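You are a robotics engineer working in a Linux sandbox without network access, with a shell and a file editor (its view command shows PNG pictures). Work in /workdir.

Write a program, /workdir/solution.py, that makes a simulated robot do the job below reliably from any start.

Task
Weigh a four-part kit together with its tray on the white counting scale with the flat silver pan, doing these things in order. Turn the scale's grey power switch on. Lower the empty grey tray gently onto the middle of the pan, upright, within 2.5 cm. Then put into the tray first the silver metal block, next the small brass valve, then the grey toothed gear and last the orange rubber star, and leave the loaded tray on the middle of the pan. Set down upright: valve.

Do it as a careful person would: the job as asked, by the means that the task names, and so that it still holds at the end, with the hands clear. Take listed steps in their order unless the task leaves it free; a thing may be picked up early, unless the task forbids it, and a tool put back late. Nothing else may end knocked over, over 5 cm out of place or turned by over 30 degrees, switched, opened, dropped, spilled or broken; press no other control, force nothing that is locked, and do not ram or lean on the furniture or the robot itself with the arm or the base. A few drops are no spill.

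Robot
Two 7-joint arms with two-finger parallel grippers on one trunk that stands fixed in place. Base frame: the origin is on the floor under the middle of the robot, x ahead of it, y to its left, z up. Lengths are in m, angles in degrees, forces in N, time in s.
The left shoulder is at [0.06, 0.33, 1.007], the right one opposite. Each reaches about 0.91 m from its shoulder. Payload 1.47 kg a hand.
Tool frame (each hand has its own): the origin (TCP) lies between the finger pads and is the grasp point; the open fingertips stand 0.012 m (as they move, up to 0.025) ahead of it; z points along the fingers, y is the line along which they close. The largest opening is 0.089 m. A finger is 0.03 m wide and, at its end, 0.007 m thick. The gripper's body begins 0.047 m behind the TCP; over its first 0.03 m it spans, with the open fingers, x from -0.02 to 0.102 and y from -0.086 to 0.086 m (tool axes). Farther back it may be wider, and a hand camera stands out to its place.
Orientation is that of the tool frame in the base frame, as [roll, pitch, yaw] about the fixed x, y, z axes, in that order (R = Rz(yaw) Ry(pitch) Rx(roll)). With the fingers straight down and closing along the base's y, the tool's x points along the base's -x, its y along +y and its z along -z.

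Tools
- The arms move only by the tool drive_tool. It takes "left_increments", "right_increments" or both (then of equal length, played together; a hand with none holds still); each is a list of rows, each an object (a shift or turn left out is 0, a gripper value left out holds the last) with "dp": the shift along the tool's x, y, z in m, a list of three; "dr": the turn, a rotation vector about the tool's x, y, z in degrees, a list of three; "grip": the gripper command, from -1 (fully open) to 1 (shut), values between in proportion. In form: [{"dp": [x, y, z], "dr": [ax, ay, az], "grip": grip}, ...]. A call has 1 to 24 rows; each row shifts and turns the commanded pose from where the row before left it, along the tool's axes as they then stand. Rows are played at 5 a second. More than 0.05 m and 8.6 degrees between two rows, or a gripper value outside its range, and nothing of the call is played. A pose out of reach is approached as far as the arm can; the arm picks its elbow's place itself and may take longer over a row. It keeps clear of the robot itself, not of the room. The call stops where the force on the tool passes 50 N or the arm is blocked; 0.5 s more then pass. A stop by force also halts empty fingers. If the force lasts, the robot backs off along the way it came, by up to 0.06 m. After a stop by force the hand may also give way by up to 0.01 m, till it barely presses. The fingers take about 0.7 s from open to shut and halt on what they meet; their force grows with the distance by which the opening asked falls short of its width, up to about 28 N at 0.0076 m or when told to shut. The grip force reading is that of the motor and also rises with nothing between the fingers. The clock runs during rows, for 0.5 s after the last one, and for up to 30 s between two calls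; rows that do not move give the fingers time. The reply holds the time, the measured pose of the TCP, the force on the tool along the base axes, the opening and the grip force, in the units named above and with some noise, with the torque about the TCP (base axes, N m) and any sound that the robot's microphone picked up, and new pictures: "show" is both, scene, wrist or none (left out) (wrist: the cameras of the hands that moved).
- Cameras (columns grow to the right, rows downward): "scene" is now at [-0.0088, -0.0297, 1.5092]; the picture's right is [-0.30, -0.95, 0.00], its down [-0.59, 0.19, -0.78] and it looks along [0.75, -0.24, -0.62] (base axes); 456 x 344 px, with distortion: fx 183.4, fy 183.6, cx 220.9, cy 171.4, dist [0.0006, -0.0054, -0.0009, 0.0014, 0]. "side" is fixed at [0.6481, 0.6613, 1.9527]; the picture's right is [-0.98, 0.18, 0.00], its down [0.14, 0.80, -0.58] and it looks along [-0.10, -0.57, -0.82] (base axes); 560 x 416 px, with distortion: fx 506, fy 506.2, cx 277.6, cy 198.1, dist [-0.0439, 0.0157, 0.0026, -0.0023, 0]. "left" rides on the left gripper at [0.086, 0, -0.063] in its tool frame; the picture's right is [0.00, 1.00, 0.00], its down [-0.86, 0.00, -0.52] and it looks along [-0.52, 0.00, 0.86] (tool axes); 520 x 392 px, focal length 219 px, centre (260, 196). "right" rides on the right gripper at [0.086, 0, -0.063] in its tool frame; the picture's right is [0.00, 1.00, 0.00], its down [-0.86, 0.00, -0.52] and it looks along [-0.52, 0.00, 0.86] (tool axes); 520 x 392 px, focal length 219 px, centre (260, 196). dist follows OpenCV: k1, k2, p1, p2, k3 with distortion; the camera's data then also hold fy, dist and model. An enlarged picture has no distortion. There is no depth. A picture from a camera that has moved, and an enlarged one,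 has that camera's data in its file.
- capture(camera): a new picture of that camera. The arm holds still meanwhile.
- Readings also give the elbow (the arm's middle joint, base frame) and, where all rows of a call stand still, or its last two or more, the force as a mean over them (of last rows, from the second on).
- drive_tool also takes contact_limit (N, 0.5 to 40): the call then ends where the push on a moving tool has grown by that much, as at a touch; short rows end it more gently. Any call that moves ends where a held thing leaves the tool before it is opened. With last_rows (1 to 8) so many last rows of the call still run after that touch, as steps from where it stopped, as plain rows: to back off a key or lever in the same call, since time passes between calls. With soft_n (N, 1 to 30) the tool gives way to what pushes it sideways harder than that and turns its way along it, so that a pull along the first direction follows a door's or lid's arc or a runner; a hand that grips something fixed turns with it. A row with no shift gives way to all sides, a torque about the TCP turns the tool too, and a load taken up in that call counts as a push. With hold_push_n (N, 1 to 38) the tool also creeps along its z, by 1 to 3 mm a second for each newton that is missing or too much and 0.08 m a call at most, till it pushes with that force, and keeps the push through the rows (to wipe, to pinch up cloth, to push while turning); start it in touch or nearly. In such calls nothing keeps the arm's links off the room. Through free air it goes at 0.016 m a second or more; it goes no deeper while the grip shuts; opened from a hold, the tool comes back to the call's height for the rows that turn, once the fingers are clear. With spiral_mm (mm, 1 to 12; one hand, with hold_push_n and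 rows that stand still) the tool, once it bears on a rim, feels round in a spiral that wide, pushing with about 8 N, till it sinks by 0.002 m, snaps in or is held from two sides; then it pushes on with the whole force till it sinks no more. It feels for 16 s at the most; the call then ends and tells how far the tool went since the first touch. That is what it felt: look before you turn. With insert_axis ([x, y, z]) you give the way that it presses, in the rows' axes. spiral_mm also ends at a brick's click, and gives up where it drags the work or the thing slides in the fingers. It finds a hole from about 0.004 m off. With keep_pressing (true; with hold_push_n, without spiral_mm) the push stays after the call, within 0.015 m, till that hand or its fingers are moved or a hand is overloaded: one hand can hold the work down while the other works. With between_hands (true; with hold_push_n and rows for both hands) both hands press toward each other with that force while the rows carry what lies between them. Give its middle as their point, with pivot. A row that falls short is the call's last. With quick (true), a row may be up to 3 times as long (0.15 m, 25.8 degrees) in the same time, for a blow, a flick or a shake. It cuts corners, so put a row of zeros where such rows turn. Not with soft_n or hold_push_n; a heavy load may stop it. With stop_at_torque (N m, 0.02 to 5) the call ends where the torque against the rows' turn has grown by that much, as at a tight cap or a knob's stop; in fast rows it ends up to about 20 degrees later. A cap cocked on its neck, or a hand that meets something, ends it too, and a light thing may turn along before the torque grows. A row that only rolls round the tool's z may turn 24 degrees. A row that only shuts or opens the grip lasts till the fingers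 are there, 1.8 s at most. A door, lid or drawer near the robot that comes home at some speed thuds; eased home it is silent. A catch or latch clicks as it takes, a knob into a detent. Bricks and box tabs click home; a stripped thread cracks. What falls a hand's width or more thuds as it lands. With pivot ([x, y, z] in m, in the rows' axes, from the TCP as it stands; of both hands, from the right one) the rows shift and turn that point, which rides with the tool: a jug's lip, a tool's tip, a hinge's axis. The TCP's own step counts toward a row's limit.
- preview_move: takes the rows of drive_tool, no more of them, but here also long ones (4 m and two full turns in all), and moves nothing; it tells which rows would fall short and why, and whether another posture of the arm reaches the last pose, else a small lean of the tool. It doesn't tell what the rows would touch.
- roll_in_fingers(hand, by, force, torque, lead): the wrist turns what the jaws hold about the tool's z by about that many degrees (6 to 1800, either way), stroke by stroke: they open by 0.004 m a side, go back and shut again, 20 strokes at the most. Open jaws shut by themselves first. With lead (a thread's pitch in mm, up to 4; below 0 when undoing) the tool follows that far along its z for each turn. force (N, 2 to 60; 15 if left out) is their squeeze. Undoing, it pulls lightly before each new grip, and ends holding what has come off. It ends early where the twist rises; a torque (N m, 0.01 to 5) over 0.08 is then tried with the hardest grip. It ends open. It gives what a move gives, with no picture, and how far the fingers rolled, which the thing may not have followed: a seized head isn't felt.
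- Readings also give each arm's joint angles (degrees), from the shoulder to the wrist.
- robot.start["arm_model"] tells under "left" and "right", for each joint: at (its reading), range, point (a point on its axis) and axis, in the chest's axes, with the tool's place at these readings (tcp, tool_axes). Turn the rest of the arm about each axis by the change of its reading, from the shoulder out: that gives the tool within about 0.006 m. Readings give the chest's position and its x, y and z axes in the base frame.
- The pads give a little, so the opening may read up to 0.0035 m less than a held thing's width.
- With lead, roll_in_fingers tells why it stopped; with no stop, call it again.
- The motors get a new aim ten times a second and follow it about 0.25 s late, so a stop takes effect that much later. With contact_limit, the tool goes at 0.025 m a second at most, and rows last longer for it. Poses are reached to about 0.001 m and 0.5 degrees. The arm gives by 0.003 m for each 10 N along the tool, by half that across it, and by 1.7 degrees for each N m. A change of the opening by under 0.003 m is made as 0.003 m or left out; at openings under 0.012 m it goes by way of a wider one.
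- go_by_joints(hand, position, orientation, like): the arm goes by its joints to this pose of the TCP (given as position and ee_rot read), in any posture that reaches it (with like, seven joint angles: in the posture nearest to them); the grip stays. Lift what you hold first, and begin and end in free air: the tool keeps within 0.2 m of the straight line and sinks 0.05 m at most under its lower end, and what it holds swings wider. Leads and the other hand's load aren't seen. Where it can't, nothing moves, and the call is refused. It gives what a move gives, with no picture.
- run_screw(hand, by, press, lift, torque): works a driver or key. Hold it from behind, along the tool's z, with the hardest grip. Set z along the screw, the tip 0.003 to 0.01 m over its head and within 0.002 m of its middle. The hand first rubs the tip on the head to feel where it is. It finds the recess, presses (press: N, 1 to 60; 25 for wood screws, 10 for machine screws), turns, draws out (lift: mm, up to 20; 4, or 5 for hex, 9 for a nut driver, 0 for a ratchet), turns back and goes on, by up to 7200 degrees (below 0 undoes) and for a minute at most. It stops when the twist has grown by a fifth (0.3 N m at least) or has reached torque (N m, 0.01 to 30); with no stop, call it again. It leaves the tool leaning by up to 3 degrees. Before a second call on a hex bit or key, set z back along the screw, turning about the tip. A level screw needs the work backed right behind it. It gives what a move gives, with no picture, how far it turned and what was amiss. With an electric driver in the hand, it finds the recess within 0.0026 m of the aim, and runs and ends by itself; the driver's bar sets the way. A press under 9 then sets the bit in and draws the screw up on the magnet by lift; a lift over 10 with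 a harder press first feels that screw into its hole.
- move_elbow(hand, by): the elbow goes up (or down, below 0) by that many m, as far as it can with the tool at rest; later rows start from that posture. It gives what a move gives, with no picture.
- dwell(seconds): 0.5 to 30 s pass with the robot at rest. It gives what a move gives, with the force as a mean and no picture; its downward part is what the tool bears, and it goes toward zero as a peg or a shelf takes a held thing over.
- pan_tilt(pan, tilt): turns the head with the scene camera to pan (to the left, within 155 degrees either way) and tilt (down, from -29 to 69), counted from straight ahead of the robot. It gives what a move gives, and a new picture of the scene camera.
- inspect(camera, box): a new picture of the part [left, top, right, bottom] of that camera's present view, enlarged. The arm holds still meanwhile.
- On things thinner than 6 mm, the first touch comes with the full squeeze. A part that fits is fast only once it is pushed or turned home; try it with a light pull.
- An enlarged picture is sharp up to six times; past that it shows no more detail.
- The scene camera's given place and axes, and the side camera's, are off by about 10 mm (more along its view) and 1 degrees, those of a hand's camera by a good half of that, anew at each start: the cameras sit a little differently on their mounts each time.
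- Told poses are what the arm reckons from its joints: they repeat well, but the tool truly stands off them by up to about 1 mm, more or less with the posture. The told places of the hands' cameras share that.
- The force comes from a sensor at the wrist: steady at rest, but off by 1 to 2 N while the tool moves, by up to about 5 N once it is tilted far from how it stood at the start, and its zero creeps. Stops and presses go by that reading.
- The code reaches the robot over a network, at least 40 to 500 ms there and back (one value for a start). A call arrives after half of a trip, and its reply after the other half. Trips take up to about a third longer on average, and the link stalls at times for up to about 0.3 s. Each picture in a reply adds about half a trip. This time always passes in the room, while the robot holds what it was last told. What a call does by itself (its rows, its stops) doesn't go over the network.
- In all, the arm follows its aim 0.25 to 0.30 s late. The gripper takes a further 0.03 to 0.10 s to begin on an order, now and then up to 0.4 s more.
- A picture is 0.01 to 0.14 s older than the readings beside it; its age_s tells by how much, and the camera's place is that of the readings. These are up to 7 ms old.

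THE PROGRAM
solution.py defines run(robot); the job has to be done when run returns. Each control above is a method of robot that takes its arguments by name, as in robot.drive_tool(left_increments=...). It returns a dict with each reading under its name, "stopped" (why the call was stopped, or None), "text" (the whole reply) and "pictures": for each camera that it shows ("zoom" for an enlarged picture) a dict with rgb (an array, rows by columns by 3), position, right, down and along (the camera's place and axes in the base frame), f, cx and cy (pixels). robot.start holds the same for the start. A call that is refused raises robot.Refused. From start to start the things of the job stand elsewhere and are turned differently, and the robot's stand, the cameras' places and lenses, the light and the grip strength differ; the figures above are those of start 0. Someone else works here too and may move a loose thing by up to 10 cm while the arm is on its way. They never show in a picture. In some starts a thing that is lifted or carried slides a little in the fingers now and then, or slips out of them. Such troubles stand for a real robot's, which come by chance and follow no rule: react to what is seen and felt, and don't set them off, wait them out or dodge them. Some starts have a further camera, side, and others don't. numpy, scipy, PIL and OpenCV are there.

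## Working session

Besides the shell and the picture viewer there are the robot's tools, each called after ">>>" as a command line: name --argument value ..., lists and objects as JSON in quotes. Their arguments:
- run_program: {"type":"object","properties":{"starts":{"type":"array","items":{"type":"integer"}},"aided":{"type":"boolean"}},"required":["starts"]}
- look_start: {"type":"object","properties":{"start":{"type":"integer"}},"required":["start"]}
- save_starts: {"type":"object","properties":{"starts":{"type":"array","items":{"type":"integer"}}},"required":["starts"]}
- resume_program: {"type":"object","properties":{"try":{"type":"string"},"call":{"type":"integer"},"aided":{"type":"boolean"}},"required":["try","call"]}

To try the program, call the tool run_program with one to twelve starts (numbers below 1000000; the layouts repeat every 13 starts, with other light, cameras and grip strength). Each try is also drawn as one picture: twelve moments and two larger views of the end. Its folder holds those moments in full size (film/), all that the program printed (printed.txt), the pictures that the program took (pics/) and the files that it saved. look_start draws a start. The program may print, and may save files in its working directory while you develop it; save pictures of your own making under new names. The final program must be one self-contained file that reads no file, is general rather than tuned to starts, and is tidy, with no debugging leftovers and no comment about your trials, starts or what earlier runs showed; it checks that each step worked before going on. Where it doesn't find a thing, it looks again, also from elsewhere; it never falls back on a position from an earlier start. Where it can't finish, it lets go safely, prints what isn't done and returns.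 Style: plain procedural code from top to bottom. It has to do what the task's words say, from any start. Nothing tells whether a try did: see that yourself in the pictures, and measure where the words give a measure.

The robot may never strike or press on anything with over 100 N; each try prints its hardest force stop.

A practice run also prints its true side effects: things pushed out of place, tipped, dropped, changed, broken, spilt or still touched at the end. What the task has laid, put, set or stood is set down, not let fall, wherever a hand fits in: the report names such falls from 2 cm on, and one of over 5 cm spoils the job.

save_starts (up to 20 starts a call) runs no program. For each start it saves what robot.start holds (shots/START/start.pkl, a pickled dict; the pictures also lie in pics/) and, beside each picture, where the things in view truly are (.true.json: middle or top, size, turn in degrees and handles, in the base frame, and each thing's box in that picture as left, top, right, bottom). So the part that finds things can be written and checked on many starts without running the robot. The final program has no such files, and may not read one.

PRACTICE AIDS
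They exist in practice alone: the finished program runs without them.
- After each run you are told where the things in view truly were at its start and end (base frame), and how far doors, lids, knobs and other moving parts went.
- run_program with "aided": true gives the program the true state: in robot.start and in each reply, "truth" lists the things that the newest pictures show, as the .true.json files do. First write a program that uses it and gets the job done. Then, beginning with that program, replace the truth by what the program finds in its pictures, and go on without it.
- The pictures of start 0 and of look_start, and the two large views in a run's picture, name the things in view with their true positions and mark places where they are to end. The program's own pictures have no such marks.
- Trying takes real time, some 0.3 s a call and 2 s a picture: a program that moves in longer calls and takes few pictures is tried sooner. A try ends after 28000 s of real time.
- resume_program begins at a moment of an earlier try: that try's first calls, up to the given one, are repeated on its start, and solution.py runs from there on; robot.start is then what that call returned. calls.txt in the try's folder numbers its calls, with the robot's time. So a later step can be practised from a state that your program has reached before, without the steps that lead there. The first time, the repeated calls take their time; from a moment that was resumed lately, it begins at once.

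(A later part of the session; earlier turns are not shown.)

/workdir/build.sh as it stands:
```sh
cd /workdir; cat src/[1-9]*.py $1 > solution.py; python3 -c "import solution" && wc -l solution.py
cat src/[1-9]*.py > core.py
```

```bash
cd /workdir; cat src/6_plan.py src/7_pick.py src/8_job.py
```

```text
# ---------------------------------------------------------------- planning a pick and a put

def spot_grid(frame, height, xs, ys, yaws, wish, spread):
    """Feet, yaws and costs of a grid of spots in a thing's frame; the cost grows away from `wish`."""
    grid = lattice(xs, ys, yaws)
    cost = (np.linalg.norm(grid[:, :2] - wish, axis=1) / spread) ** 2
    return on(frame, grid * (1, 1, 0) + height * UP), frame.yaw + grid[:, 2], cost


def tray_is_on_pan():
    return abs(world["tray"].at[2] - BENCH - PAN) < 0.002


def spots_for(name, aside):
    """Where a thing may be set down: the tray on the middle of the pan, a part in the tray, or
    else on the open bench beside the scale, which is also where a fallen valve is stood up."""
    scale, tray = world["scale"], world["tray"]
    if aside or world[name].shape == "fallen valve":
        return spot_grid(scale, 0, np.linspace(-0.18, 0.06, 13), np.linspace(0.27, 0.39, 7),
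                         range(0, 360, 30), (-0.1, 0.31), 0.06)
    if name != "tray":
        wish = (turn("z", scale.yaw - tray.yaw) @ (*TRAY_SPOTS[name], 0))[:2]
        return spot_grid(tray, TRAY_FLOOR, np.linspace(-0.068, 0.068, 35), np.linspace(-0.052, 0.052, 27),
                         range(0, 360, 15), wish, 0.012)
    if tray_is_on_pan():
        return spot_grid(scale, PAN, [0], [0], [tray.yaw - scale.yaw], (0, 0), 1)
    feet, yaws, _ = spot_grid(scale, PAN, [0], [0], range(0, 360, 90), (0, 0), 1)
    return feet, yaws, np.array([20, 0, 20, 0])     # by preference long side along long side


def hold_offset(grip, lean, setback=0.0):
    """From the foot of what is gripped to the TCP, for a tool with yaw 0: the pads reach down as
    far as they may, and the part of them that bears is centred on the thing."""
    pad = lattice(np.linspace(-0.015, 0.015, 16), [0], fingertip(grip.width) - np.linspace(0, 0.03, 16))
    pad = pad @ tool_axes(0, lean).T
    height = grip.low - pad[:, 2].min()
    return np.array([setback - pad[pad[:, 2] + height <= grip.high, 0].mean(), 0, height])


def skin_points(shape):
    """Points all over the underside of a thing, in its own frame."""
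    points = []
    for x, y, half_x, half_y, radius, _ in SHAPES[shape]["solids"]:
        rings = [circle(radius, x, y)[::2], circle(radius / 2, x, y)[::4]]
        points += rings if radius else [lattice(np.linspace(x - half_x, x + half_x, 4),
                                                np.linspace(y - half_y, y + half_y, 4), [0])[:, :2]]
    return np.pad(np.vstack(points), ((0, 0), (0, 1)))


def crowding(gap, roomy=0.014):
    """The cost of passing something closely; no pass at all under 2 mm."""
    return np.where(gap < 0.002, np.inf, 14 * (1 - gap / roomy).clip(0) ** 2)


def strain(hand, at, axes):
    """The cost of poses near the end of the arm's reach or of its last joint."""
    lifted = at + HOVER * UP
    cost = ((stretch(hand, lifted, axes) - 0.6).clip(0) / 0.02) ** 2 + (twist(hand, at, axes) / 110) ** 4
    return np.where(in_reach(hand, at, axes) & in_reach(hand, lifted, axes), cost, np.inf)


def best_poses(hand, at, axes, cost, opening, places):
    """The cheapest two of these poses as (cost, index), with their strain and crowding added."""
    cost, points, rated = cost + strain(hand, at, axes), hand_points(opening), []
    for batch in np.array_split(np.argsort(cost), len(cost) // 300 + 1):
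        batch = batch[np.isfinite(cost[batch])]
        if not len(batch) or (len(rated) == 2 and cost[batch[0]] > rated[-1][0]):
            break
        total = cost[batch] + crowding(clearance(hand, at[batch], axes[batch], points, places))
        rated = sorted(rated + [pair for pair in zip(total, batch) if np.isfinite(pair[0])])[:2]
    return rated


def plans_for(name, hand, spots):
    """Ways for this hand to take the thing and set it down at one of the spots."""
    thing, (feet, yaws, spot_costs) = world[name], spots
    by_pick, by_put = higher_than(thing.at[2], others(name)), higher_than(feet[0, 2], neighbours(name))
    skin = feet[:, None] + skin_points(thing.shape) @ turn("z", -yaws)
    spot_costs = spot_costs + crowding(distance_to(skin, by_put).min(1))
    plans = []
    for grip, (lean, setback) in [(g, stance) for g in SHAPES[thing.shape]["grips"] for stance in g.stances]:
        at = turn("z", grip.yaws) @ hold_offset(grip, lean, setback) + (*grip.offset, 0)
        axes = tool_axes(np.array(grip.yaws), lean)
        pick_at, pick_axes = on(thing, at), turn("z", thing.yaw) @ axes
        swing = abs(wrap(twist(hand, pick_at, pick_axes) - twist(hand, *pose(hand)))) / 200
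        picks = sorted((cost + 0.04 / (opening - grip.width), k, opening)
                       for opening in np.minimum(grip.width + np.array([0.024, 0.012]), WIDEST)
                       for cost, k in best_poses(hand, pick_at, pick_axes, swing, opening, by_pick))
        if not picks:
            continue
        if grip.rights:
            at, axes = (at - VALVE_BASE) @ turn("y", 90), turn("y", -90) @ axes
        shape = name if grip.rights else thing.shape
        put_at, put_axes = feet + turn("z", yaws) @ at[0], turn("z", yaws) @ axes[0]
        puts = best_poses(hand, put_at, put_axes, spot_costs, grip.width + LET_GO, by_put)
        stance_cost = (lean / 20) ** 2 + 600 * abs(setback) + 40 * (shape == "fallen valve")
        for (pick_cost, i, opening), (put_cost, j) in itertools.product(picks[:2], puts):
            plans.append(Plan(pick_cost + put_cost + stance_cost, hand, grip, opening,
                              (pick_at[i], pick_axes[i]), (put_at[j], put_axes[j]),
                              Place(shape, feet[j], yaws[j] + grip.yaws[0] - grip.yaws[i])))
    return plans


def carrying_way(name, plan, start):
    """The way from `start` to over the plan's goal. A tray that is on the pan is only slid."""
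    if name == "tray" and tray_is_on_pan():
        return [plan.put]
    at, axes = plan.pick
    load = (on(world[name], skin_points(world[name].shape)) - at) @ axes
    points = np.vstack([hand_points(plan.grip.width), load])
    return route(plan.hand, start, (plan.put[0] + HOVER * UP, plan.put[1]), points, others(name))


def choose_plan(robot, name, aside):
    """The cheapest plan that an arm can follow, and the way to over its grip."""
    spots = spots_for(name, aside)
    plans = sorted((plan for hand in HANDS for plan in plans_for(name, hand, spots)), key=lambda p: p.cost)
    for count in (12, 60):
        for plan in plans[:count]:
            hover = climb(plan.hand, plan.pick, plan.pick[0][2] + HOVER * (2 if name == "tray" else 1))[-1]
            way = [hover] if is_near(plan.hand, hover) else way_to(plan.hand, hover)
            onward = way and carrying_way(name, plan, plan.pick)
            if onward:
                make_way_for(robot, plan.hand)
                if playable(robot, plan.hand, way + [plan.pick] + onward + [plan.put]):
                    return plan, way
        for hand in HANDS:
            park(robot, hand)
    return None, None


# ---------------------------------------------------------------- picking and putting

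def holds(hand, grip):
    return (now[hand + "_finger_force"] > 5 and 0.6 * grip.width < opening_of(hand) < grip.width + 0.01
            and "left the tool" not in str(now.get("stopped")))


def withdraw(robot, hand, opening):
    """Lets go, lifts the hand straight up and then opens it wide."""
    set_fingers(robot, hand, opening)
    shift(robot, hand, 0.045 * UP, 0.015)
    drive(robot, hand, straightened(climb(hand, pose(hand))))
    set_fingers(robot, hand, WIDEST)
    ease_arm(robot, hand)


def lower_until_touch(robot, hand):
    shift(robot, hand, (BENCH + 0.02 - pose(hand)[0][2]) * UP, 0.005, contact_limit=4)


def approach(robot, name, aside):
    """Brings a hand over the thing, following it if it has been moved. Returns the plan or None."""
    for _ in range(5):
        find_missing(robot)
        plan, way = choose_plan(robot, name, aside)
        if plan is None:
            return None
        before = world[name]
        set_fingers(robot, plan.hand, plan.opening)
        arrived = not drive(robot, plan.hand, way)
        if not (arrived and (locate(name, [photograph(robot, plan.hand)], before.at) or is_hard_to_see(before))):
            missed.append(before.at)
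            withdraw(robot, plan.hand, plan.opening)
            search(robot, name, before.at)
            continue
        seen, repeat = world[name], SHAPES[before.shape]["repeat"]
        turned = 0 if plan.grip.yaws == ANY_YAW else (seen.yaw - before.yaw + repeat / 2) % repeat - repeat / 2
        play = 0.008 if name == "tray" else 0.004
        if seen.shape == before.shape and np.linalg.norm(seen.at - before.at) < play and abs(turned) < 5:
            spin, (at, axes) = turn("z", turned), plan.pick
            return plan._replace(pick=(seen.at + spin @ (at - before.at), spin @ axes))
    raise Trouble("the hand does not get over the " + name)


def pick_up(robot, name, plan):
    """Goes down round the thing and grips it, if it is still there."""
    hand, (at, axes) = plan.hand, plan.pick
    ask(robot, "move_elbow", hand=hand, by=0.2)
    drive(robot, hand, [(np.r_[at[:2], min(pose(hand)[0][2], at[2] + HOVER)], axes)], 0.02)
    drive(robot, hand, [plan.pick], 0.005, contact_limit=5)
    if pose(hand)[0][2] < at[2] + 0.004 and is_there(world[name], photograph(robot, hand)):
        set_fingers(robot, hand, 0)
        return holds(hand, plan.grip)
    return False


def carry(robot, name, plan):
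    """Takes what is held to the plan's goal and lowers it until it is felt to stand. False if it
    slips out, meets something, or the tray that it should go into has been moved."""
    hand, (at, axes) = plan.hand, plan.put
    if name == "tray" and tray_is_on_pan():
        return not drive(robot, hand, [plan.put], 0.004)
    shift(robot, hand, 0.01 * UP, 0.005)
    way = holds(hand, plan.grip) and carrying_way(name, plan, pose(hand))
    if not way or drive(robot, hand, way, 0.025, 6.0):
        return False
    if is_in_tray(plan.goal) and not is_there(world["tray"], photograph(robot, hand)):
        return False
    if not holds(hand, plan.grip) or drive(robot, hand, [(at + 0.014 * UP, axes)], 0.005, contact_limit=6):
        return False
    for limit in (3, 6):
        if holds(hand, plan.grip) and pose(hand)[0][2] > at[2] + 0.003:
            drive(robot, hand, [(at - 0.006 * UP, axes)], 0.002, contact_limit=limit)
    return holds(hand, plan.grip)


def transfer(robot, name, aside=False):
    """One try at taking a thing to its goal, or aside. Ends with "set down", "again" or "no way"."""
    plan = approach(robot, name, aside)
    if plan is None:
        return "no way"
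    hand = plan.hand
    if not pick_up(robot, name, plan):
        print("the", name, "is no longer where it was")
        withdraw(robot, hand, plan.opening)
        search(robot, name, world[name].at)
        return "again"
    if carry(robot, name, plan):
        withdraw(robot, hand, plan.grip.width + LET_GO)
        world[name] = plan.goal
        look_round(robot, (world["tray"] if is_in_tray(plan.goal) else plan.goal).at)
        return "set down"
    hindered = holds(hand, plan.grip)
    print("the", name, "goes back: its way or its goal has changed" if hindered else "slipped out")
    if hindered and not carry(robot, name, plan._replace(put=plan.pick, goal=world[name])):
        if holds(hand, plan.grip):
            lower_until_touch(robot, hand)
    spot = pose(hand)[0]
    withdraw(robot, hand, plan.grip.width + LET_GO)
    search(robot, name, np.r_[spot[:2], ground(name, spot[None])])
    if hindered:
        look_round(robot, plan.goal.at)
    return "again"


def clear_round(robot, point, spare=None):
    """Moves aside the part that lies nearest to a point. False if none is near or it can't be done."""
    gaps = {name: distance_to(point, [world[name]]) for name in KIT if name != spare and not is_placed(name)}
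    nearest = min(gaps, key=gaps.get, default=None)
    return gaps.get(nearest, 1) < 0.15 and transfer(robot, nearest, aside=True) != "no way"


# ---------------------------------------------------------------- the switch

def switch_pose(angle, stance, back=0.0):
    """The tool on the switch's blade, which is gripped like a part that stands on the panel."""
    scale, (yaw, lean) = world["scale"], stance
    panel = turn("z", scale.yaw) @ turn("x", angle) @ turn("y", -90)
    offset = turn("z", yaw) @ hold_offset(BLADE, lean) + back * UP
    return on(scale, SWITCH) + panel @ offset, panel @ tool_axes(yaw, lean)


def switch_plans():
    """Ways to turn the switch that keep clear of everything, as (cost, hand, stance), best first."""
    plans, points = [], hand_points(SWITCH_OPENING)
    for hand, (rank, stance) in itertools.product(HANDS, enumerate(SWITCH_STANCES)):
        poses = [switch_pose(angle, stance, back) for angle in range(OFF, ON + 11, 10) for back in (0, 0.025)]
        at, axes = map(np.array, zip(*poses))
        gap = clearance(hand, at, axes, points, others("scale")).min()
        cost = rank + crowding(gap - 0.003, 0.02) + (abs(twist(hand, at, axes)).max() / 150) ** 4
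        if np.isfinite(cost):
            plans.append((cost, hand, stance))
    return sorted(plans)


def turn_switch(robot):
    """Grips the blade and turns it to its stop. False if no hand has a way to do that."""
    for _, hand, stance in switch_plans():
        make_way_for(robot, hand)
        ready = [switch_pose(angle, stance, 0.025) for angle in (ON, ON / 2, 0, OFF / 2, OFF)]
        arc = [switch_pose(angle, stance) for angle in range(OFF, ON + 11, 5)]
        way = way_to(hand, ready[2])
        if way and playable(robot, hand, way + ready[3:] + arc[1::3] + ready[:3]):
            break
    else:
        return False
    set_fingers(robot, hand, SWITCH_OPENING)
    if not drive(robot, hand, way + ready[3:]):
        drive(robot, hand, arc[:1], 0.005, contact_limit=5)
        set_fingers(robot, hand, 0)
        if holds(hand, BLADE) and not drive(robot, hand, arc[1:-4]):
            drive(robot, hand, arc[-4:], swing=1.5, stop_at_torque=0.3)
        set_fingers(robot, hand, SWITCH_OPENING)
        reached = OFF + 5 * np.argmin([np.linalg.norm(spin_between(pose(hand)[1], axes)) for _, axes in arc[:-2]])
        drive(robot, hand, [switch_pose(reached * share, stance, 0.025) for share in (1, 0.5, 0)], 0.01)
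    withdraw(robot, hand, SWITCH_OPENING)
    return True


def display_is_lit(robot):
    """Looks at the front panel for the red digits of the display."""
    scale = world["scale"]
    target, axes = on(scale, (-0.14, 0.04, 0.05)), 0.001 * turn("z", scale.yaw)
    for hand in sorted(HANDS, key=lambda hand: np.linalg.norm(pose(hand)[0] - target)):
        view = look_at(robot, hand, target, on(scale, (-0.25, 0.05, 0.27)), scale.yaw)
        if view:
            image, seen = flattened(view, on(scale, (-0.142, 0.045, 0.092)), -axes[:, 1], -axes[:, 2], (105, 26))
            red, green = image[seen].astype(float).T[:2]
            if (red > 1.5 * green + 50).sum() > 15:
                return True
    return False


def switch_on(robot):
    for _ in range(6):
        find_missing(robot)
        if not turn_switch(robot):
            if not clear_round(robot, on(world["scale"], SWITCH)):
                raise Trouble("no hand can reach the switch")
        elif display_is_lit(robot):
            return
        else:
            look_round(robot, on(world["scale"], (-0.2, 0.1, 0)))
    raise Trouble("the scale does not come on")


# ---------------------------------------------------------------- the job

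def is_in_tray(place):
    return place.shape != "tray" and (abs(within(world["tray"], place.at)) < (0.09, 0.07, 0.01)).all()


def is_placed(name):
    if name not in world or "tray" not in world:
        return False
    if name == "tray":
        return np.linalg.norm(world[name].at - on(world["scale"], PAN * UP)) < 0.012
    return is_in_tray(world[name]) and world[name].shape != "fallen valve"


def load_scale(robot):
    """Puts the tray on the pan and the parts into it, always doing the first thing that is not yet
    as it should be. A thing that has fallen into its place is taken up and set down properly."""
    for _ in range(20):
        find_missing(robot)
        due = [name for name in ("tray",) + KIT if not (name in set_down and is_placed(name))]
        if not due:
            return
        name = due[0]
        set_down.discard(name)
        outcome = transfer(robot, name)
        if outcome == "set down" or (outcome == "no way" and is_placed(name)):
            set_down.add(name)
        elif outcome == "no way" and (name == "tray" or transfer(robot, name, aside=True) == "no way"):
            if not clear_round(robot, world[name].at, spare=name):
                raise Trouble("no hand can take the " + name)
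    raise Trouble("too many tries")


def run(robot):
    for state in (now, world, missed, set_down, mounts):
        state.clear()
    now.update(robot.start)
    switched_on = False
    try:
        survey(robot)
        switch_on(robot)
        switched_on = True
        load_scale(robot)
        print("Done: the scale is on and the loaded tray is on the middle of its pan.")
    except (Trouble, robot.Refused) as trouble:
        undone = ["switch"] * (not switched_on) + [name for name in ("tray",) + KIT if not is_placed(name)]
        print("Stopped: %s. Not done: %s." % (trouble, ", ".join(undone) or "the last check"))
        for hand in HANDS:
            if now[hand + "_finger_force"] > 5:
                lower_until_touch(robot, hand)
                withdraw(robot, hand, opening_of(hand) + LET_GO)
    for hand in HANDS:
        park(robot, hand)
```

```bash
cd /workdir; cat dev_log.py; echo ------; cat dev_sc.py; echo ------; cat sc.py; echo -----; cat sm.sh; sh build.sh dev_log.py
```

```text
# ---- dev only: logging against the truth (the truth is not used for control)
import pickle,time,builtins
TRUE={};LOG=[];TILT={}
def print(*a):
    with open('dev.txt','a') as f: builtins.print(*a,file=f)
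NAMES={'valve block':'block','poppet valve':'valve','hardened pump gear':'gear','coupling spider':'star','counting tray':'tray'}
def eat(r):
    for t in r.get('truth') or []:
        n=NAMES.get(t['name'])
        if n and 'centre' in t:
            TRUE[n]=Place(n,np.array(t['centre'][:2]+[t['foot_top_z'][0]]),t['yaw']+{'tray':90,'star':9}.get(n,0));TILT[n]=t['tilt']
        if t['name']=='scale pan' and 'top' in t:
            s=TRUE['scale']=Place('scale',np.array(t['top'][:2]+[.8]),t['yaw']+90)
            TRUE['tester']=Place('tester',on(s,(.04,.66,0)),s.yaw)
def off(p,n=None):
    t=TRUE.get(n or p.shape)
    if not t: return str(within(world['scale'],p.at).round(3))+' %.0f'%p.yaw
    rep=SHAPES[p.shape]['repeat'] or 1e-9
    return '%.0f,%.0f,%.0f/%.0f'%(*(1000*(p.at-t.at)),(p.yaw-t.yaw+rep/2)%rep-rep/2)+(' TILT %d'%TILT[n] if TILT.get(n,0)>3 else '')
_ask=ask
def ask(robot,control,**a):
    r=_ask(robot,control,**a)
    if r['pictures']: eat(r)
    h=a.get('hand') or('left' if 'left_increments' in a else 'right')
    if control in('drive_tool','go_by_joints','move_elbow'):
        with open('joints.txt','a') as f: builtins.print(r['clock'],h[0],control[0],np.round(r[h+'_position'],3),np.round(r[h+'_ee_rot']).astype(int),np.round(r[h+'_joint angles']).astype(int),np.round(r[h+'_elbow'],2),r[h+'_opening'],r[h+'_finger_force'],r[h+'_ft_force'],file=f)
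    if control=='go_by_joints' or(control=='drive_tool' and 'out of reach' in r['text']): print('   ARM',r['clock'],control,h[0],np.round(r[h+'_joint angles']).astype(int),r[h+'_position'])
    heard=[l for l in r['text'].split('\n') if l.startswith('heard')]
    if r['stopped'] or heard:
        print('   stop',r['clock'],h[0],str(r['stopped']).split('hand):')[-1][:30],heard or '',r[h+'_position'],r[h+'_ft_force'],r[h+'_opening'])
    return r
_as_view=as_view
def as_view(p,c):
    v=_as_view(p,c);LOG.append(dict(view=v,clock=now['clock'],truth={k:tuple(x) for k,x in TRUE.items()},tilt=dict(TILT),world={k:tuple(x) for k,x in world.items()},tool=pose(c) if c in HANDS else None,opening=now.get(c+'_opening')));return v
SCORES=[]
_best_fit=best_fit
def best_fit(shape,views,middle,reach,step,yaws,allowed=None):
    r=_best_fit(shape,views,middle,reach,step,yaws,allowed)
    if allowed: SCORES.append('%.2f'%r.score)
    return r
_locate=locate
def locate(name,views,around,reach=.13):
    SCORES.clear();t=time.time();r=_locate(name,views,around,reach)
    print('   see',now['clock'],name,len(views),' '.join(SCORES),(world[name].shape*(world[name].shape!=name)+' '+off(world[name],name)) if r else 'NOT FOUND','%.0fs'%(time.time()-t));return r
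_fit_near=fit_near
def fit_near(p,views,reach):
    r=_fit_near(p,views,reach);print('   near',now['clock'],p.shape,'%.2f'%r.score,'%.0fmm'%(1000*np.linalg.norm(r.place.at-p.at)));return r
_survey=survey
def survey(robot):
    _survey(robot);print('survey',[n+' '+off(world[n],n) for n in MACHINES])
_choose=choose_plan
def choose_plan(robot,name,aside):
    t=time.time();p,w=_choose(robot,name,aside)
    if p: print(now['clock'],name,p.hand,'cost %.1f open %.3f lean %.0f'%(p.cost,p.opening,np.degrees(np.arcsin(p.pick[1][2,0]))),'twist %.0f %.0f'%(twist(p.hand,*p.pick),twist(p.hand,*p.put)),within(world['scale'],p.goal.at).round(3),'%.1fs'%(time.time()-t))
    else: print(name,'no plan')
    return p,w
_pick=pick_up
def pick_up(robot,name,plan):
    r=_pick(robot,name,plan);print('   grip',r,opening_of(plan.hand),now[plan.hand+'_finger_force'],'put z %.4f'%plan.put[0][2]);return r
_run=run
def run(robot):
    now.update(robot.start);eat(robot.start)
    try:_run(robot)
    finally:
        print('mounts',{k:(v*[1000,1000,1000,57.3,57.3,57.3]).round(1).tolist() for k,v in mounts.items()})
        pickle.dump(dict(log=LOG,mounts=mounts),open('log.pkl','wb'))
def playable(robot, hand, poses):
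    rows = rows_through(hand, poses, 2.0, 100.0)
    try: t=robot.preview_move(**{hand + "_increments": rows})["text"]
    except robot.Refused as e: print('   refused',len(rows),e);return False
    if "fall short" in t: print('   short',hand[0],len(rows),t[t.find('(row'):][:50].replace('\n',' '))
    return "fall short" not in t
------

# ---- dev scenario: take up the state of an earlier try and arrange a part
import json
SC=SCENARIO
def topple(robot,name,yaw,h=.044):
    p=world[name];d=turn('z',yaw)@(1,0,0);hand=min(HANDS,key=lambda k:np.linalg.norm(p.at-SHOULDER[k]));make_way_for(robot,hand)
    ty=min((yaw+90,yaw-90),key=lambda a:abs(wrap(a-heading(p.at-SHOULDER[hand]))))
    g=(p.at-.032*d+(h+.02)*UP,tool_axes(ty,5));set_fingers(robot,hand,0.004)
    drive(robot,hand,way_to(hand,(g[0]+.05*UP,g[1]))+[g],.02);shift(robot,hand,.036*d,.004);withdraw(robot,hand,.004)
def run(robot):
    now.update(robot.start);eat(robot.start)
    mounts.update({k:np.array(v) for k,v in SC['mounts'].items()});world.update({k:Place(v[0],np.array(v[1]),v[2]) for k,v in SC['world'].items()});set_down.update(SC['done'])
    try:
        exec(SC['do'])
        load_scale(robot);print('Done')
    except Trouble as t: print('Stopped',t)
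    finally: pickle.dump(dict(log=LOG,mounts=mounts),open('log.pkl','wb'))
------
# sc.py run n_done "code" : build a scenario from the moment at which n_done things are placed; prints the call to resume from
import sys,pickle,re,os
run,n,code=sys.argv[1],int(sys.argv[2]),sys.argv[3]
names=['tray','block','valve','gear','star'];D=pickle.load(open('runs/%s/log.pkl'%run,'rb'))
T=open('runs/%s/dev.txt'%run).read().split('\n')
i=next((i for i,l in enumerate(T) if re.match(r'[\d.]+ %s (left|right)'%names[n],l) and not '-0.1 ' in l),None) if n<5 else len(T)
clock=[float(l.split()[1]) for l in T[:i] if l.startswith('   see')][-1]
e=next((e for e in D['log'] if e['clock']>clock+.5),D['log'][-1])
call=[int(l.split()[0]) for l in open('runs/%s/calls.txt'%run) if l[0].isdigit() and float(l.split()[1])<=clock+.01][-1]
S=dict(mounts={k:v.tolist() for k,v in D['mounts'].items()},world={k:(v[0],v[1].tolist(),float(v[2])) for k,v in e['world'].items()},done=names[:n],do=code)
open('/tmp/tail.py','w').write(open('dev_log.py').read()+'\nSCENARIO=%r\n'%S+open('dev_sc.py').read())
os.system('sh build.sh /tmp/tail.py');print('call',call,'clock',clock)
-----
for d in runs/$1_*; do echo "== $d"; grep -E "ARM|NOT|Stop|Done|slip|back|longer|no plan|passed|blocked|TILT" $d/dev.txt | uniq -c | cut -c5-130; echo "   shorts $(grep -c short $d/dev.txt)"; done
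1292 solution.py
```

>>> run_program --starts '[34,35,36,38,29,32]' --aided true

```text
start 34: the program ran to its end; ended at 635 s after 319 calls; force stops 0; side effects: none; picture: runs/019_start34/film.png
truly, at the start (base frame, m): counting scale power switch middle [0.476, 0.053, 0.843], turned to 0.0 degrees (shut 0.0, open 90.0); counting tray middle [0.646, -0.292, 0.82], turned -90.0 degrees; scale pan top [0.63, -0.05, 0.926], turned -90.0 degrees; valve block middle [0.482, 0.473, 0.822], turned -146.0 degrees; counting tray top [0.646, -0.292, 0.804], turned -90.0 degrees; poppet valve middle [0.542, 0.143, 0.82], turned 70.0 degrees; hardened pump gear middle [0.655, 0.262, 0.809], turned -170.0 degrees; coupling spider middle [0.565, 0.294, 0.807], turned 165.0 degrees; counting scale sample button middle [0.479, -0.105, 0.84], slid to -0.0 (shut 0.0, open 0.004); counting scale tare button middle [0.479, -0.045, 0.84], slid to -0.0 (shut 0.0, open 0.004); scale pan middle [0.63, -0.05, 0.921], slid to -0.0 (shut 0.0, open 0.005); poppet stem middle [0.542, 0.143, 0.854], slid to -0.0 (shut 0.0, open 0.008)
truly, at the end (base frame, m): counting scale power switch middle [0.476, 0.053, 0.843], turned to 90.0 degrees (shut 0.0, open 90.0); counting tray middle [0.63, -0.05, 0.945], turned 0.0 degrees; scale pan top [0.63, -0.05, 0.925], turned -90.0 degrees; valve block middle [0.657, -0.091, 0.952], turned -180.0 degrees; counting tray top [0.63, -0.05, 0.929], turned 0.0 degrees; poppet valve middle [0.67, -0.006, 0.949], turned 158.0 degrees; hardened pump gear middle [0.599, -0.018, 0.938], turned -143.0 degrees; coupling spider middle [0.588, -0.095, 0.936], turned 176.0 degrees; length gauge probe middle [0.65, -0.77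, 1.099], slid to 0.0 (shut 0.0, open 0.08); air decay tester sealing pad middle [0.67, 0.61, 1.06], slid to 0.0 (shut 0.0, open 0.08)
truly, parts that move: counting scale power switch turns from 0 (shut) to 90 (open) degrees: 0 at the start, 0 to 90 on the way, 90 at the end; counting scale sample button slides from 0 (shut) to 4 (open) mm: -0 at the start, -0 to -0 on the way, -0 at the end; counting scale tare button slides from 0 (shut) to 4 (open) mm: -0 at the start, -0 to -0 on the way, -0 at the end; scale pan slides from 0 (shut) to 5 (open) mm: -0 at the start, -0 to 0.6 on the way, 0.5 at the end; poppet stem slides from 0 (shut) to 8 (open) mm: -0 at the start, -0 to -0 on the way, -0 at the end; air decay tester sealing pad slides from 0 (shut) to 80 (open) mm: 0 at the start, 0 to 0 on the way, 0 at the end; length gauge power switch turns from 0 (shut) to 90 (open) degrees: 0 at the start, 0 to 0 on the way, 0 at the end; length gauge probe slides from 0 (shut) to 80 (open) mm: 0 at the start, 0 to 0 on the way, 0 at the end

start 35: the program ran to its end; ended at 556 s after 283 calls; force stops 0; side effects: none; picture: runs/019_start35/film.png
truly, at the start (base frame, m): counting scale power switch middle [0.476, 0.003, 0.843], turned to 0.0 degrees (shut 0.0, open 90.0); counting tray middle [0.72, -0.428, 0.82], turned -90.0 degrees; scale pan top [0.63, -0.1, 0.926], turned -90.0 degrees; valve block middle [0.576, 0.255, 0.822], turned -27.0 degrees; counting tray top [0.72, -0.428, 0.804], turned -90.0 degrees; poppet valve middle [0.412, 0.336, 0.82], turned -46.0 degrees; hardened pump gear middle [0.614, 0.127, 0.809], turned -157.0 degrees; coupling spider middle [0.665, 0.285, 0.807], turned -81.0 degrees; counting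 scale sample button middle [0.479, -0.155, 0.84], slid to -0.0 (shut 0.0, open 0.004); poppet stem middle [0.412, 0.336, 0.854], slid to -0.0 (shut 0.0, open 0.008); counting scale tare button middle [0.479, -0.095, 0.84], slid to -0.0 (shut 0.0, open 0.004); scale pan middle [0.63, -0.1, 0.921], slid to -0.0 (shut 0.0, open 0.005)
truly, at the end (base frame, m): counting scale power switch middle [0.476, 0.004, 0.843], turned to 90.0 degrees (shut 0.0, open 90.0); counting tray middle [0.629, -0.102, 0.945], turned 0.0 degrees; scale pan top [0.63, -0.1, 0.925], turned -90.0 degrees; valve block middle [0.666, -0.134, 0.952], turned -90.0 degrees; counting tray top [0.629, -0.102, 0.929], turned 0.0 degrees; poppet valve middle [0.672, -0.053, 0.949], turned -79.0 degrees; hardened pump gear middle [0.604, -0.069, 0.938], turned -109.0 degrees; coupling spider middle [0.593, -0.145, 0.936], turned -69.0 degrees; length gauge probe middle [0.65, -0.82, 1.099], slid to 0.0 (shut 0.0, open 0.08); air decay tester sealing pad middle [0.67, 0.56, 1.06], slid to 0.0 (shut 0.0, open 0.08)
truly, parts that move: counting scale power switch turns from 0 (shut) to 90 (open) degrees: 0 at the start, 0 to 90 on the way, 90 at the end; counting scale sample button slides from 0 (shut) to 4 (open) mm: -0 at the start, -0 to -0 on the way, -0 at the end; poppet stem slides from 0 (shut) to 8 (open) mm: -0 at the start, -0 to -0 on the way, -0 at the end; counting scale tare button slides from 0 (shut) to 4 (open) mm: -0 at the start, -0 to -0 on the way, -0 at the end; scale pan slides from 0 (shut) to 5 (open) mm: -0 at the start, -0 to 0.5 on the way, 0.5 at the end; air decay tester sealing pad slides from 0 (shut) to 80 (open) mm: 0 at the start, 0 to 0 on the way, 0 at the end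; length gauge power switch turns from 0 (shut) to 90 (open) degrees: 0 at the start, 0 to 0 on the way, 0 at the end; length gauge probe slides from 0 (shut) to 80 (open) mm: 0 at the start, 0 to 0 on the way, 0 at the end

start 36: the program ran to its end; ended at 606 s after 297 calls; force stops 0; side effects: none; picture: runs/019_start36/film.png
truly, at the start (base frame, m): counting scale power switch middle [0.476, 0.003, 0.843], turned to 0.0 degrees (shut 0.0, open 90.0); counting tray middle [0.593, -0.342, 0.82], turned -90.0 degrees; scale pan top [0.63, -0.1, 0.926], turned -90.0 degrees; valve block middle [0.508, 0.327, 0.822], turned -143.0 degrees; counting tray top [0.593, -0.342, 0.804], turned -90.0 degrees; poppet valve middle [0.628, 0.102, 0.82], turned 87.0 degrees; hardened pump gear middle [0.412, 0.26, 0.809], turned 90.0 degrees; coupling spider middle [0.468, 0.157, 0.807], turned -9.0 degrees; counting scale tare button middle [0.479, -0.095, 0.84], slid to -0.0 (shut 0.0, open 0.004); poppet stem middle [0.628, 0.102, 0.854], slid to -0.0 (shut 0.0, open 0.008); scale pan middle [0.63, -0.1, 0.921], slid to -0.0 (shut 0.0, open 0.005); counting scale sample button middle [0.479, -0.155, 0.84], slid to -0.0 (shut 0.0, open 0.004)
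truly, at the end (base frame, m): counting scale power switch middle [0.476, 0.003, 0.843], turned to 90.0 degrees (shut 0.0, open 90.0); counting tray middle [0.63, -0.1, 0.945], turned 0.0 degrees; scale pan top [0.63, -0.1, 0.925], turned -90.0 degrees; valve block middle [0.657, -0.138, 0.952], turned -180.0 degrees; counting tray top [0.63, -0.1, 0.929], turned 0.0 degrees; poppet valve middle [0.67, -0.052, 0.949], turned 166.0 degrees; hardened pump gear middle [0.601, -0.067, 0.938], turned 62.0 degrees; coupling spider middle [0.591, -0.143, 0.936], turned -9.0 degrees; length gauge probe middle [0.65, -0.82, 1.099], slid to 0.0 (shut 0.0, open 0.08); air decay tester sealing pad middle [0.67, 0.56, 1.06], slid to 0.0 (shut 0.0, open 0.08)
truly, parts that move: counting scale power switch turns from 0 (shut) to 90 (open) degrees: 0 at the start, 0 to 90 on the way, 90 at the end; counting scale tare button slides from 0 (shut) to 4 (open) mm: -0 at the start, -0 to -0 on the way, -0 at the end; poppet stem slides from 0 (shut) to 8 (open) mm: -0 at the start, -0 to -0 on the way, -0 at the end; scale pan slides from 0 (shut) to 5 (open) mm: -0 at the start, -0 to 0.5 on the way, 0.5 at the end; counting scale sample button slides from 0 (shut) to 4 (open) mm: -0 at the start, -0 to -0 on the way, -0 at the end; air decay tester sealing pad slides from 0 (shut) to 80 (open) mm: 0 at the start, 0 to 0 on the way, 0 at the end; length gauge power switch turns from 0 (shut) to 90 (open) degrees: 0 at the start, 0 to 0 on the way, 0 at the end; length gauge probe slides from 0 (shut) to 80 (open) mm: 0 at the start, 0 to 0 on the way, 0 at the end

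start 38: the program ran to its end; ended at 602 s after 317 calls; force stops 0; side effects: none; picture: runs/019_start38/film.png
truly, at the start (base frame, m): counting scale power switch middle [0.526, 0.053, 0.843], turned to 0.0 degrees (shut 0.0, open 90.0); counting tray middle [0.718, -0.36, 0.82], turned -90.0 degrees; scale pan top [0.68, -0.05, 0.926], turned -90.0 degrees; valve block middle [0.55, 0.181, 0.822], turned 13.0 degrees; counting tray top [0.718, -0.36, 0.804], turned -90.0 degrees; poppet valve middle [0.723, 0.269, 0.82], turned -69.0 degrees; hardened pump gear middle [0.549, 0.438, 0.809], turned -171.0 degrees; coupling spider middle [0.799, 0.153, 0.807], turned 1.0 degrees; counting scale tare button middle [0.529, -0.045, 0.84], slid to -0.0 (shut 0.0, open 0.004); counting scale sample button middle [0.529, -0.105, 0.84], slid to -0.0 (shut 0.0, open 0.004); scale pan middle [0.68, -0.05, 0.921], slid to -0.0 (shut 0.0, open 0.005)
truly, at the end (base frame, m): counting scale power switch middle [0.526, 0.054, 0.843], turned to 90.0 degrees (shut 0.0, open 90.0); counting tray middle [0.68, -0.051, 0.945], turned 0.0 degrees; scale pan top [0.68, -0.05, 0.925], turned -90.0 degrees; valve block middle [0.715, -0.086, 0.952], turned 90.0 degrees; counting tray top [0.68, -0.051, 0.929], turned 0.0 degrees; poppet valve middle [0.719, -0.005, 0.949], turned -64.0 degrees; hardened pump gear middle [0.653, -0.021, 0.938], turned 177.0 degrees; coupling spider middle [0.639, -0.096, 0.936], turned 66.0 degrees; length gauge probe middle [0.7, -0.77, 1.099], slid to 0.0 (shut 0.0, open 0.08)
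truly, parts that move: counting scale power switch turns from 0 (shut) to 90 (open) degrees: 0 at the start, 0 to 90 on the way, 90 at the end; counting scale tare button slides from 0 (shut) to 4 (open) mm: -0 at the start, -0 to -0 on the way, -0 at the end; counting scale sample button slides from 0 (shut) to 4 (open) mm: -0 at the start, -0 to -0 on the way, -0 at the end; scale pan slides from 0 (shut) to 5 (open) mm: -0 at the start, -0 to 0.5 on the way, 0.5 at the end; air decay tester sealing pad slides from 0 (shut) to 80 (open) mm: 0 at the start, 0 to 0 on the way, 0 at the end; length gauge power switch turns from 0 (shut) to 90 (open) degrees: 0 at the start, 0 to 0 on the way, 0 at the end; length gauge probe slides from 0 (shut) to 80 (open) mm: 0 at the start, 0 to 0 on the way, 0 at the end; coils drawer slides from 0 (shut) to 359 (open) mm: 0 at the start, 0 to 0 on the way, 0 at the end

start 29: the program ran to its end; ended at 478 s after 244 calls; force stops 0; side effects: none; picture: runs/019_start29/film.png
truly, at the start (base frame, m): counting scale power switch middle [0.444, -0.37, 0.843], turned to 0.0 degrees (shut 0.0, open 90.0); counting tray middle [0.142, -0.675, 0.82], turned -135.0 degrees; scale pan top [0.481, -0.552, 0.926], turned -135.0 degrees; valve block middle [0.63, -0.2, 0.822], turned -169.0 degrees; counting tray top [0.142, -0.675, 0.804], turned -135.0 degrees; poppet valve middle [0.566, -0.274, 0.82], turned 47.0 degrees; hardened pump gear middle [0.704, -0.099, 0.809], turned 13.0 degrees; coupling spider middle [0.651, -0.418, 0.807], turned -61.0 degrees; scale pan middle [0.481, -0.552, 0.921], slid to -0.0 (shut 0.0, open 0.005); counting scale tare button middle [0.377, -0.441, 0.84], slid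 to -0.0 (shut 0.0, open 0.004); counting scale sample button middle [0.335, -0.484, 0.84], slid to -0.0 (shut 0.0, open 0.004); poppet stem middle [0.566, -0.274, 0.854], slid to -0.0 (shut 0.0, open 0.008)
truly, at the end (base frame, m): counting scale power switch middle [0.445, -0.369, 0.843], turned to 90.0 degrees (shut 0.0, open 90.0); counting tray middle [0.481, -0.551, 0.945], turned -45.0 degrees; scale pan top [0.481, -0.552, 0.925], turned -135.0 degrees; valve block middle [0.473, -0.599, 0.952], turned 136.0 degrees; counting tray top [0.481, -0.551, 0.929], turned -45.0 degrees; poppet valve middle [0.544, -0.551, 0.949], turned 49.0 degrees; hardened pump gear middle [0.484, -0.509, 0.938], turned 27.0 degrees; coupling spider middle [0.421, -0.555, 0.936], turned -133.0 degrees; poppet stem middle [0.544, -0.551, 0.983], slid to -0.0 (shut 0.0, open 0.008)
truly, parts that move: counting scale power switch turns from 0 (shut) to 90 (open) degrees: 0 at the start, 0 to 90 on the way, 90 at the end; scale pan slides from 0 (shut) to 5 (open) mm: -0 at the start, -0 to 0.5 on the way, 0.5 at the end; counting scale tare button slides from 0 (shut) to 4 (open) mm: -0 at the start, -0 to -0 on the way, -0 at the end; counting scale sample button slides from 0 (shut) to 4 (open) mm: -0 at the start, -0 to -0 on the way, -0 at the end; poppet stem slides from 0 (shut) to 8 (open) mm: -0 at the start, -0 to -0 on the way, -0 at the end; length gauge power switch turns from 0 (shut) to 90 (open) degrees: 0 at the start, 0 to 0 on the way, 0 at the end; length gauge probe slides from 0 (shut) to 80 (open) mm: 0 at the start, 0 to 0 on the way, 0 at the end; coils drawer slides from 0 (shut) to 359 (open) mm: 0 at the start, 0 to 0 on the way, 0 at the end

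start 32: the program ran to its end; ended at 499 s after 243 calls; force stops 0; side effects: none; picture: runs/019_start32/film.png
truly, at the start (base frame, m): counting scale power switch middle [0.444, -0.37, 0.843], turned to 0.0 degrees (shut 0.0, open 90.0); counting tray middle [0.324, -0.807, 0.82], turned -135.0 degrees; scale pan top [0.481, -0.552, 0.926], turned -135.0 degrees; valve block middle [0.779, -0.246, 0.822], turned -71.0 degrees; counting tray top [0.324, -0.807, 0.804], turned -135.0 degrees; poppet valve middle [0.553, -0.266, 0.82], turned -14.0 degrees; hardened pump gear middle [0.619, -0.108, 0.809], turned 138.0 degrees; coupling spider middle [0.672, -0.409, 0.807], turned -101.0 degrees; scale pan middle [0.481, -0.552, 0.921], slid to -0.0 (shut 0.0, open 0.005); counting scale sample button middle [0.335, -0.484, 0.84], slid to -0.0 (shut 0.0, open 0.004); counting scale tare button middle [0.377, -0.441, 0.84], slid to -0.0 (shut 0.0, open 0.004); poppet stem middle [0.553, -0.266, 0.854], slid to -0.0 (shut 0.0, open 0.008)
truly, at the end (base frame, m): counting scale power switch middle [0.445, -0.369, 0.843], turned to 90.0 degrees (shut 0.0, open 90.0); counting tray middle [0.479, -0.551, 0.945], turned -45.0 degrees; scale pan top [0.481, -0.552, 0.925], turned -135.0 degrees; valve block middle [0.483, -0.598, 0.952], turned -135.0 degrees; counting tray top [0.479, -0.551, 0.929], turned -45.0 degrees; poppet valve middle [0.546, -0.548, 0.949], turned -12.0 degrees; hardened pump gear middle [0.486, -0.512, 0.938], turned 132.0 degrees; coupling spider middle [0.422, -0.555, 0.936], turned -74.0 degrees; poppet stem middle [0.546, -0.548, 0.983], slid to -0.0 (shut 0.0, open 0.008)
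truly, parts that move: counting scale power switch turns from 0 (shut) to 90 (open) degrees: 0 at the start, 0 to 90 on the way, 90 at the end; scale pan slides from 0 (shut) to 5 (open) mm: -0 at the start, -0 to 0.6 on the way, 0.5 at the end; counting scale sample button slides from 0 (shut) to 4 (open) mm: -0 at the start, -0 to -0 on the way, -0 at the end; counting scale tare button slides from 0 (shut) to 4 (open) mm: -0 at the start, -0 to -0 on the way, -0 at the end; poppet stem slides from 0 (shut) to 8 (open) mm: -0 at the start, -0 to -0 on the way, -0 at the end; length gauge power switch turns from 0 (shut) to 90 (open) degrees: 0 at the start, 0 to 0 on the way, 0 at the end; length gauge probe slides from 0 (shut) to 80 (open) mm: 0 at the start, 0 to 0 on the way, 0 at the end; coils drawer slides from 0 (shut) to 359 (open) mm: 0 at the start, 0 to 0 on the way, 0 at the end
```

```bash
cd /workdir; sh sm.sh 019; cat runs/019_start34/dev.txt
```

```text
== runs/019_start29
  1 Done: the scale is on and the loaded tray is on the middle of its pan.
   shorts 0
== runs/019_start32
  1 Done: the scale is on and the loaded tray is on the middle of its pan.
   shorts 0
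== runs/019_start34
  1 the gear is no longer where it was
  1 the gear slipped out
  1 Done: the scale is on and the loaded tray is on the middle of its pan.
   shorts 0
== runs/019_start35
  1 the star slipped out
  1 Done: the scale is on and the loaded tray is on the middle of its pan.
   shorts 0
== runs/019_start36
  1 Done: the scale is on and the loaded tray is on the middle of its pan.
   shorts 0
== runs/019_start38
  1    ARM 242.3 drive_tool l [ 176  -67  -89   70 -104   80   63] [0.7025, -0.068, 1.0373]
  1    ARM 244.3 drive_tool l [ 176  -66  -90   70 -102   79   63] [0.703, -0.068, 1.0365]
  1    ARM 246.3 drive_tool l [ 175  -67  -88   70 -104   80   63] [0.7027, -0.0678, 1.0373]
  1    ARM 248.2 drive_tool l [ 175  -67  -88   70 -104   80   63] [0.7027, -0.0678, 1.0373]
  1 the block goes back: its way or its goal has changed
  1    ARM 249.4 drive_tool l [ 175  -67  -88   70 -104   80   63] [0.7031, -0.0665, 1.0431]
  1 Done: the scale is on and the loaded tray is on the middle of its pan.
   shorts 0
   near 81.8 scale 1.36 4mm
   near 81.8 tester 1.50 7mm
   see 81.8 tray 10 1.13 0.52  -1,-1,0/-0 12s
   see 81.8 silencer 10 1.60  [0.132 0.356 0.   ] 0 42s
   see 81.8 block 10 1.12 0.94 0.76 0.47 0.41 0.41 0.44 0.42 0.39 0.51 0.45 0.40  1,-1,0/1 286s
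   see 81.8 valve 10 1.44  -0,-1,0/-0 1s
   see 81.8 gear 10 2.29  0,0,0/3 4s
   see 81.8 star 10 1.84  0,-0,0/-0 3s
survey ['scale -0,-0,0/0', 'tester 0,-1,0/0']
   stop 142.6 r  the torque grew by the amount ['heard: click'] [0.4505, 0.0454, 0.8469] [-1.0, 0.7, 0.1] 0.0115
163.7 tray right cost 2.4 open 0.028 lean 0 twist -94 -18 [0.    0.    0.126] 1.4s
   see 170.6 tray 1 1.87  -1,-0,0/0 1s
   near 178.3 tray 0.41 1mm
   grip True 0.004 26.2 put z 0.9596
   stop 194.8 r  the force on the tool changed  [0.6306, -0.1482, 0.9598] [-0.1, 0.1, -1.9] 0.004
   see 223.1 tray 3 1.92  -1,-0,0/0 1s
231.8 block left cost 9.4 open 0.062 lean 24 twist 16 36 [ 0.027 -0.04   0.13 ] 11.7s
   see 237.3 block 1 1.66  1,1,0/0 0s
   near 244.1 block 0.55 0mm
   grip True 0.05 27.7 put z 0.9657
   near 256.0 tray 0.81 4mm
   stop 262.5 l  the force on the tool changed  [0.654, -0.0906, 0.9651] [0.1, -0.6, -2.5] 0.05
   see 299.9 tray 3 1.90  -1,0,0/1 1s
   see 299.9 block 3 1.85  -0,-1,0/0 1s
309.8 valve left cost 4.4 open 0.056 lean 24 twist -66 29 [0.043 0.045 0.13 ] 10.8s
   see 318.2 valve 1 1.94  1,-1,0/-0 0s
   near 324.7 valve 0.98 0mm
   grip True 0.032 27.9 put z 0.9745
   near 334.7 tray 0.81 3mm
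   stop 341.3 l  the force on the tool changed  [0.6684, -0.0054, 0.9742] [0.1, -0.4, -1.2] 0.032
   see 379.1 tray 3 1.95  -1,0,0/1 1s
   see 379.1 block 3 1.97  -0,-1,0/0 1s
   see 379.1 valve 3 1.65  0,-1,0/-0 0s
389.3 gear left cost 2.4 open 0.083 lean 8 twist -1 18 [-0.029  0.032  0.13 ] 15.7s
   see 395.6 gear 1 2.16  0,1,0/3 0s
   stop 401.7 l  the force on the tool changed  [0.6549, 0.2628, 0.833] [-0.5, -0.9, 1.9] 0.0833
   grip False 0.0833 0.1 put z 0.9554
the gear is no longer where it was
   see 428.8 star 3 2.17  1,-0,0/-0 0s
   see 428.8 gear 3 1.99  1,0,0/4 1s
428.8 gear left cost 3.1 open 0.083 lean 8 twist 24 18 [-0.029  0.032  0.13 ] 3.2s
   see 438.8 gear 1 2.19  1,1,0/4 0s
   near 445.2 gear 1.65 0mm
   grip True 0.0587 27.6 put z 0.9554
   stop 451.5 l  the held thing left the tool; ['heard: thud'] [0.6402, 0.2359, 1.0217] [0.3, -0.1, -0.3] 0.0
the gear slipped out
   see 478.6 star 3 2.21  0,0,0/-0 0s
   see 478.6 gear 3 2.37  1,0,0/3 1s
478.6 gear left cost 2.8 open 0.083 lean 8 twist -36 18 [-0.029  0.032  0.13 ] 4.7s
   see 486.2 gear 1 2.42  1,0,0/3 0s
   near 492.6 gear 1.60 0mm
   grip True 0.0585 27.5 put z 0.9554
   near 502.7 tray 0.88 2mm
   stop 508.9 l  the force on the tool changed  [0.5993, -0.0175, 0.9567] [0.2, 0.0, -1.7] 0.0575
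   see 546.2 tray 3 1.93  -1,0,1/0 1s
   see 546.2 block 3 2.01  -0,-1,1/0 1s
   see 546.2 valve 3 1.67  0,-1,1/-0 0s
   see 546.2 gear 3 2.12  1,-1,1/3 0s
556.9 star left cost 6.0 open 0.065 lean 24 twist -2 44 [-0.04  -0.044  0.13 ] 17.6s
   see 563.4 star 1 2.39  0,0,0/-0 0s
   near 569.9 star 1.78 1mm
   grip True 0.0387 26.8 put z 0.9603
   near 580.7 tray 1.09 3mm
   stop 587.4 l  the force on the tool changed  [0.5861, -0.0947, 0.9588] [0.2, -0.1, 0.9] 0.0387
   see 624.9 tray 3 1.93  -1,0,1/1 1s
   see 624.9 block 3 1.98  -0,-1,1/0 2s
   see 624.9 valve 3 1.71  0,-1,1/-0 0s
   see 624.9 gear 3 2.22  0,-1,1/3 0s
   see 624.9 star 3 2.09  -1,-0,1/0 0s
Done: the scale is on and the loaded tray is on the middle of its pan.
mounts {'left': [-5.3, -1.2, 2.5, -0.5, -0.1, 0.0], 'right': [6.6, 1.1, 6.7, -0.1, 0.3, -0.3]}
```

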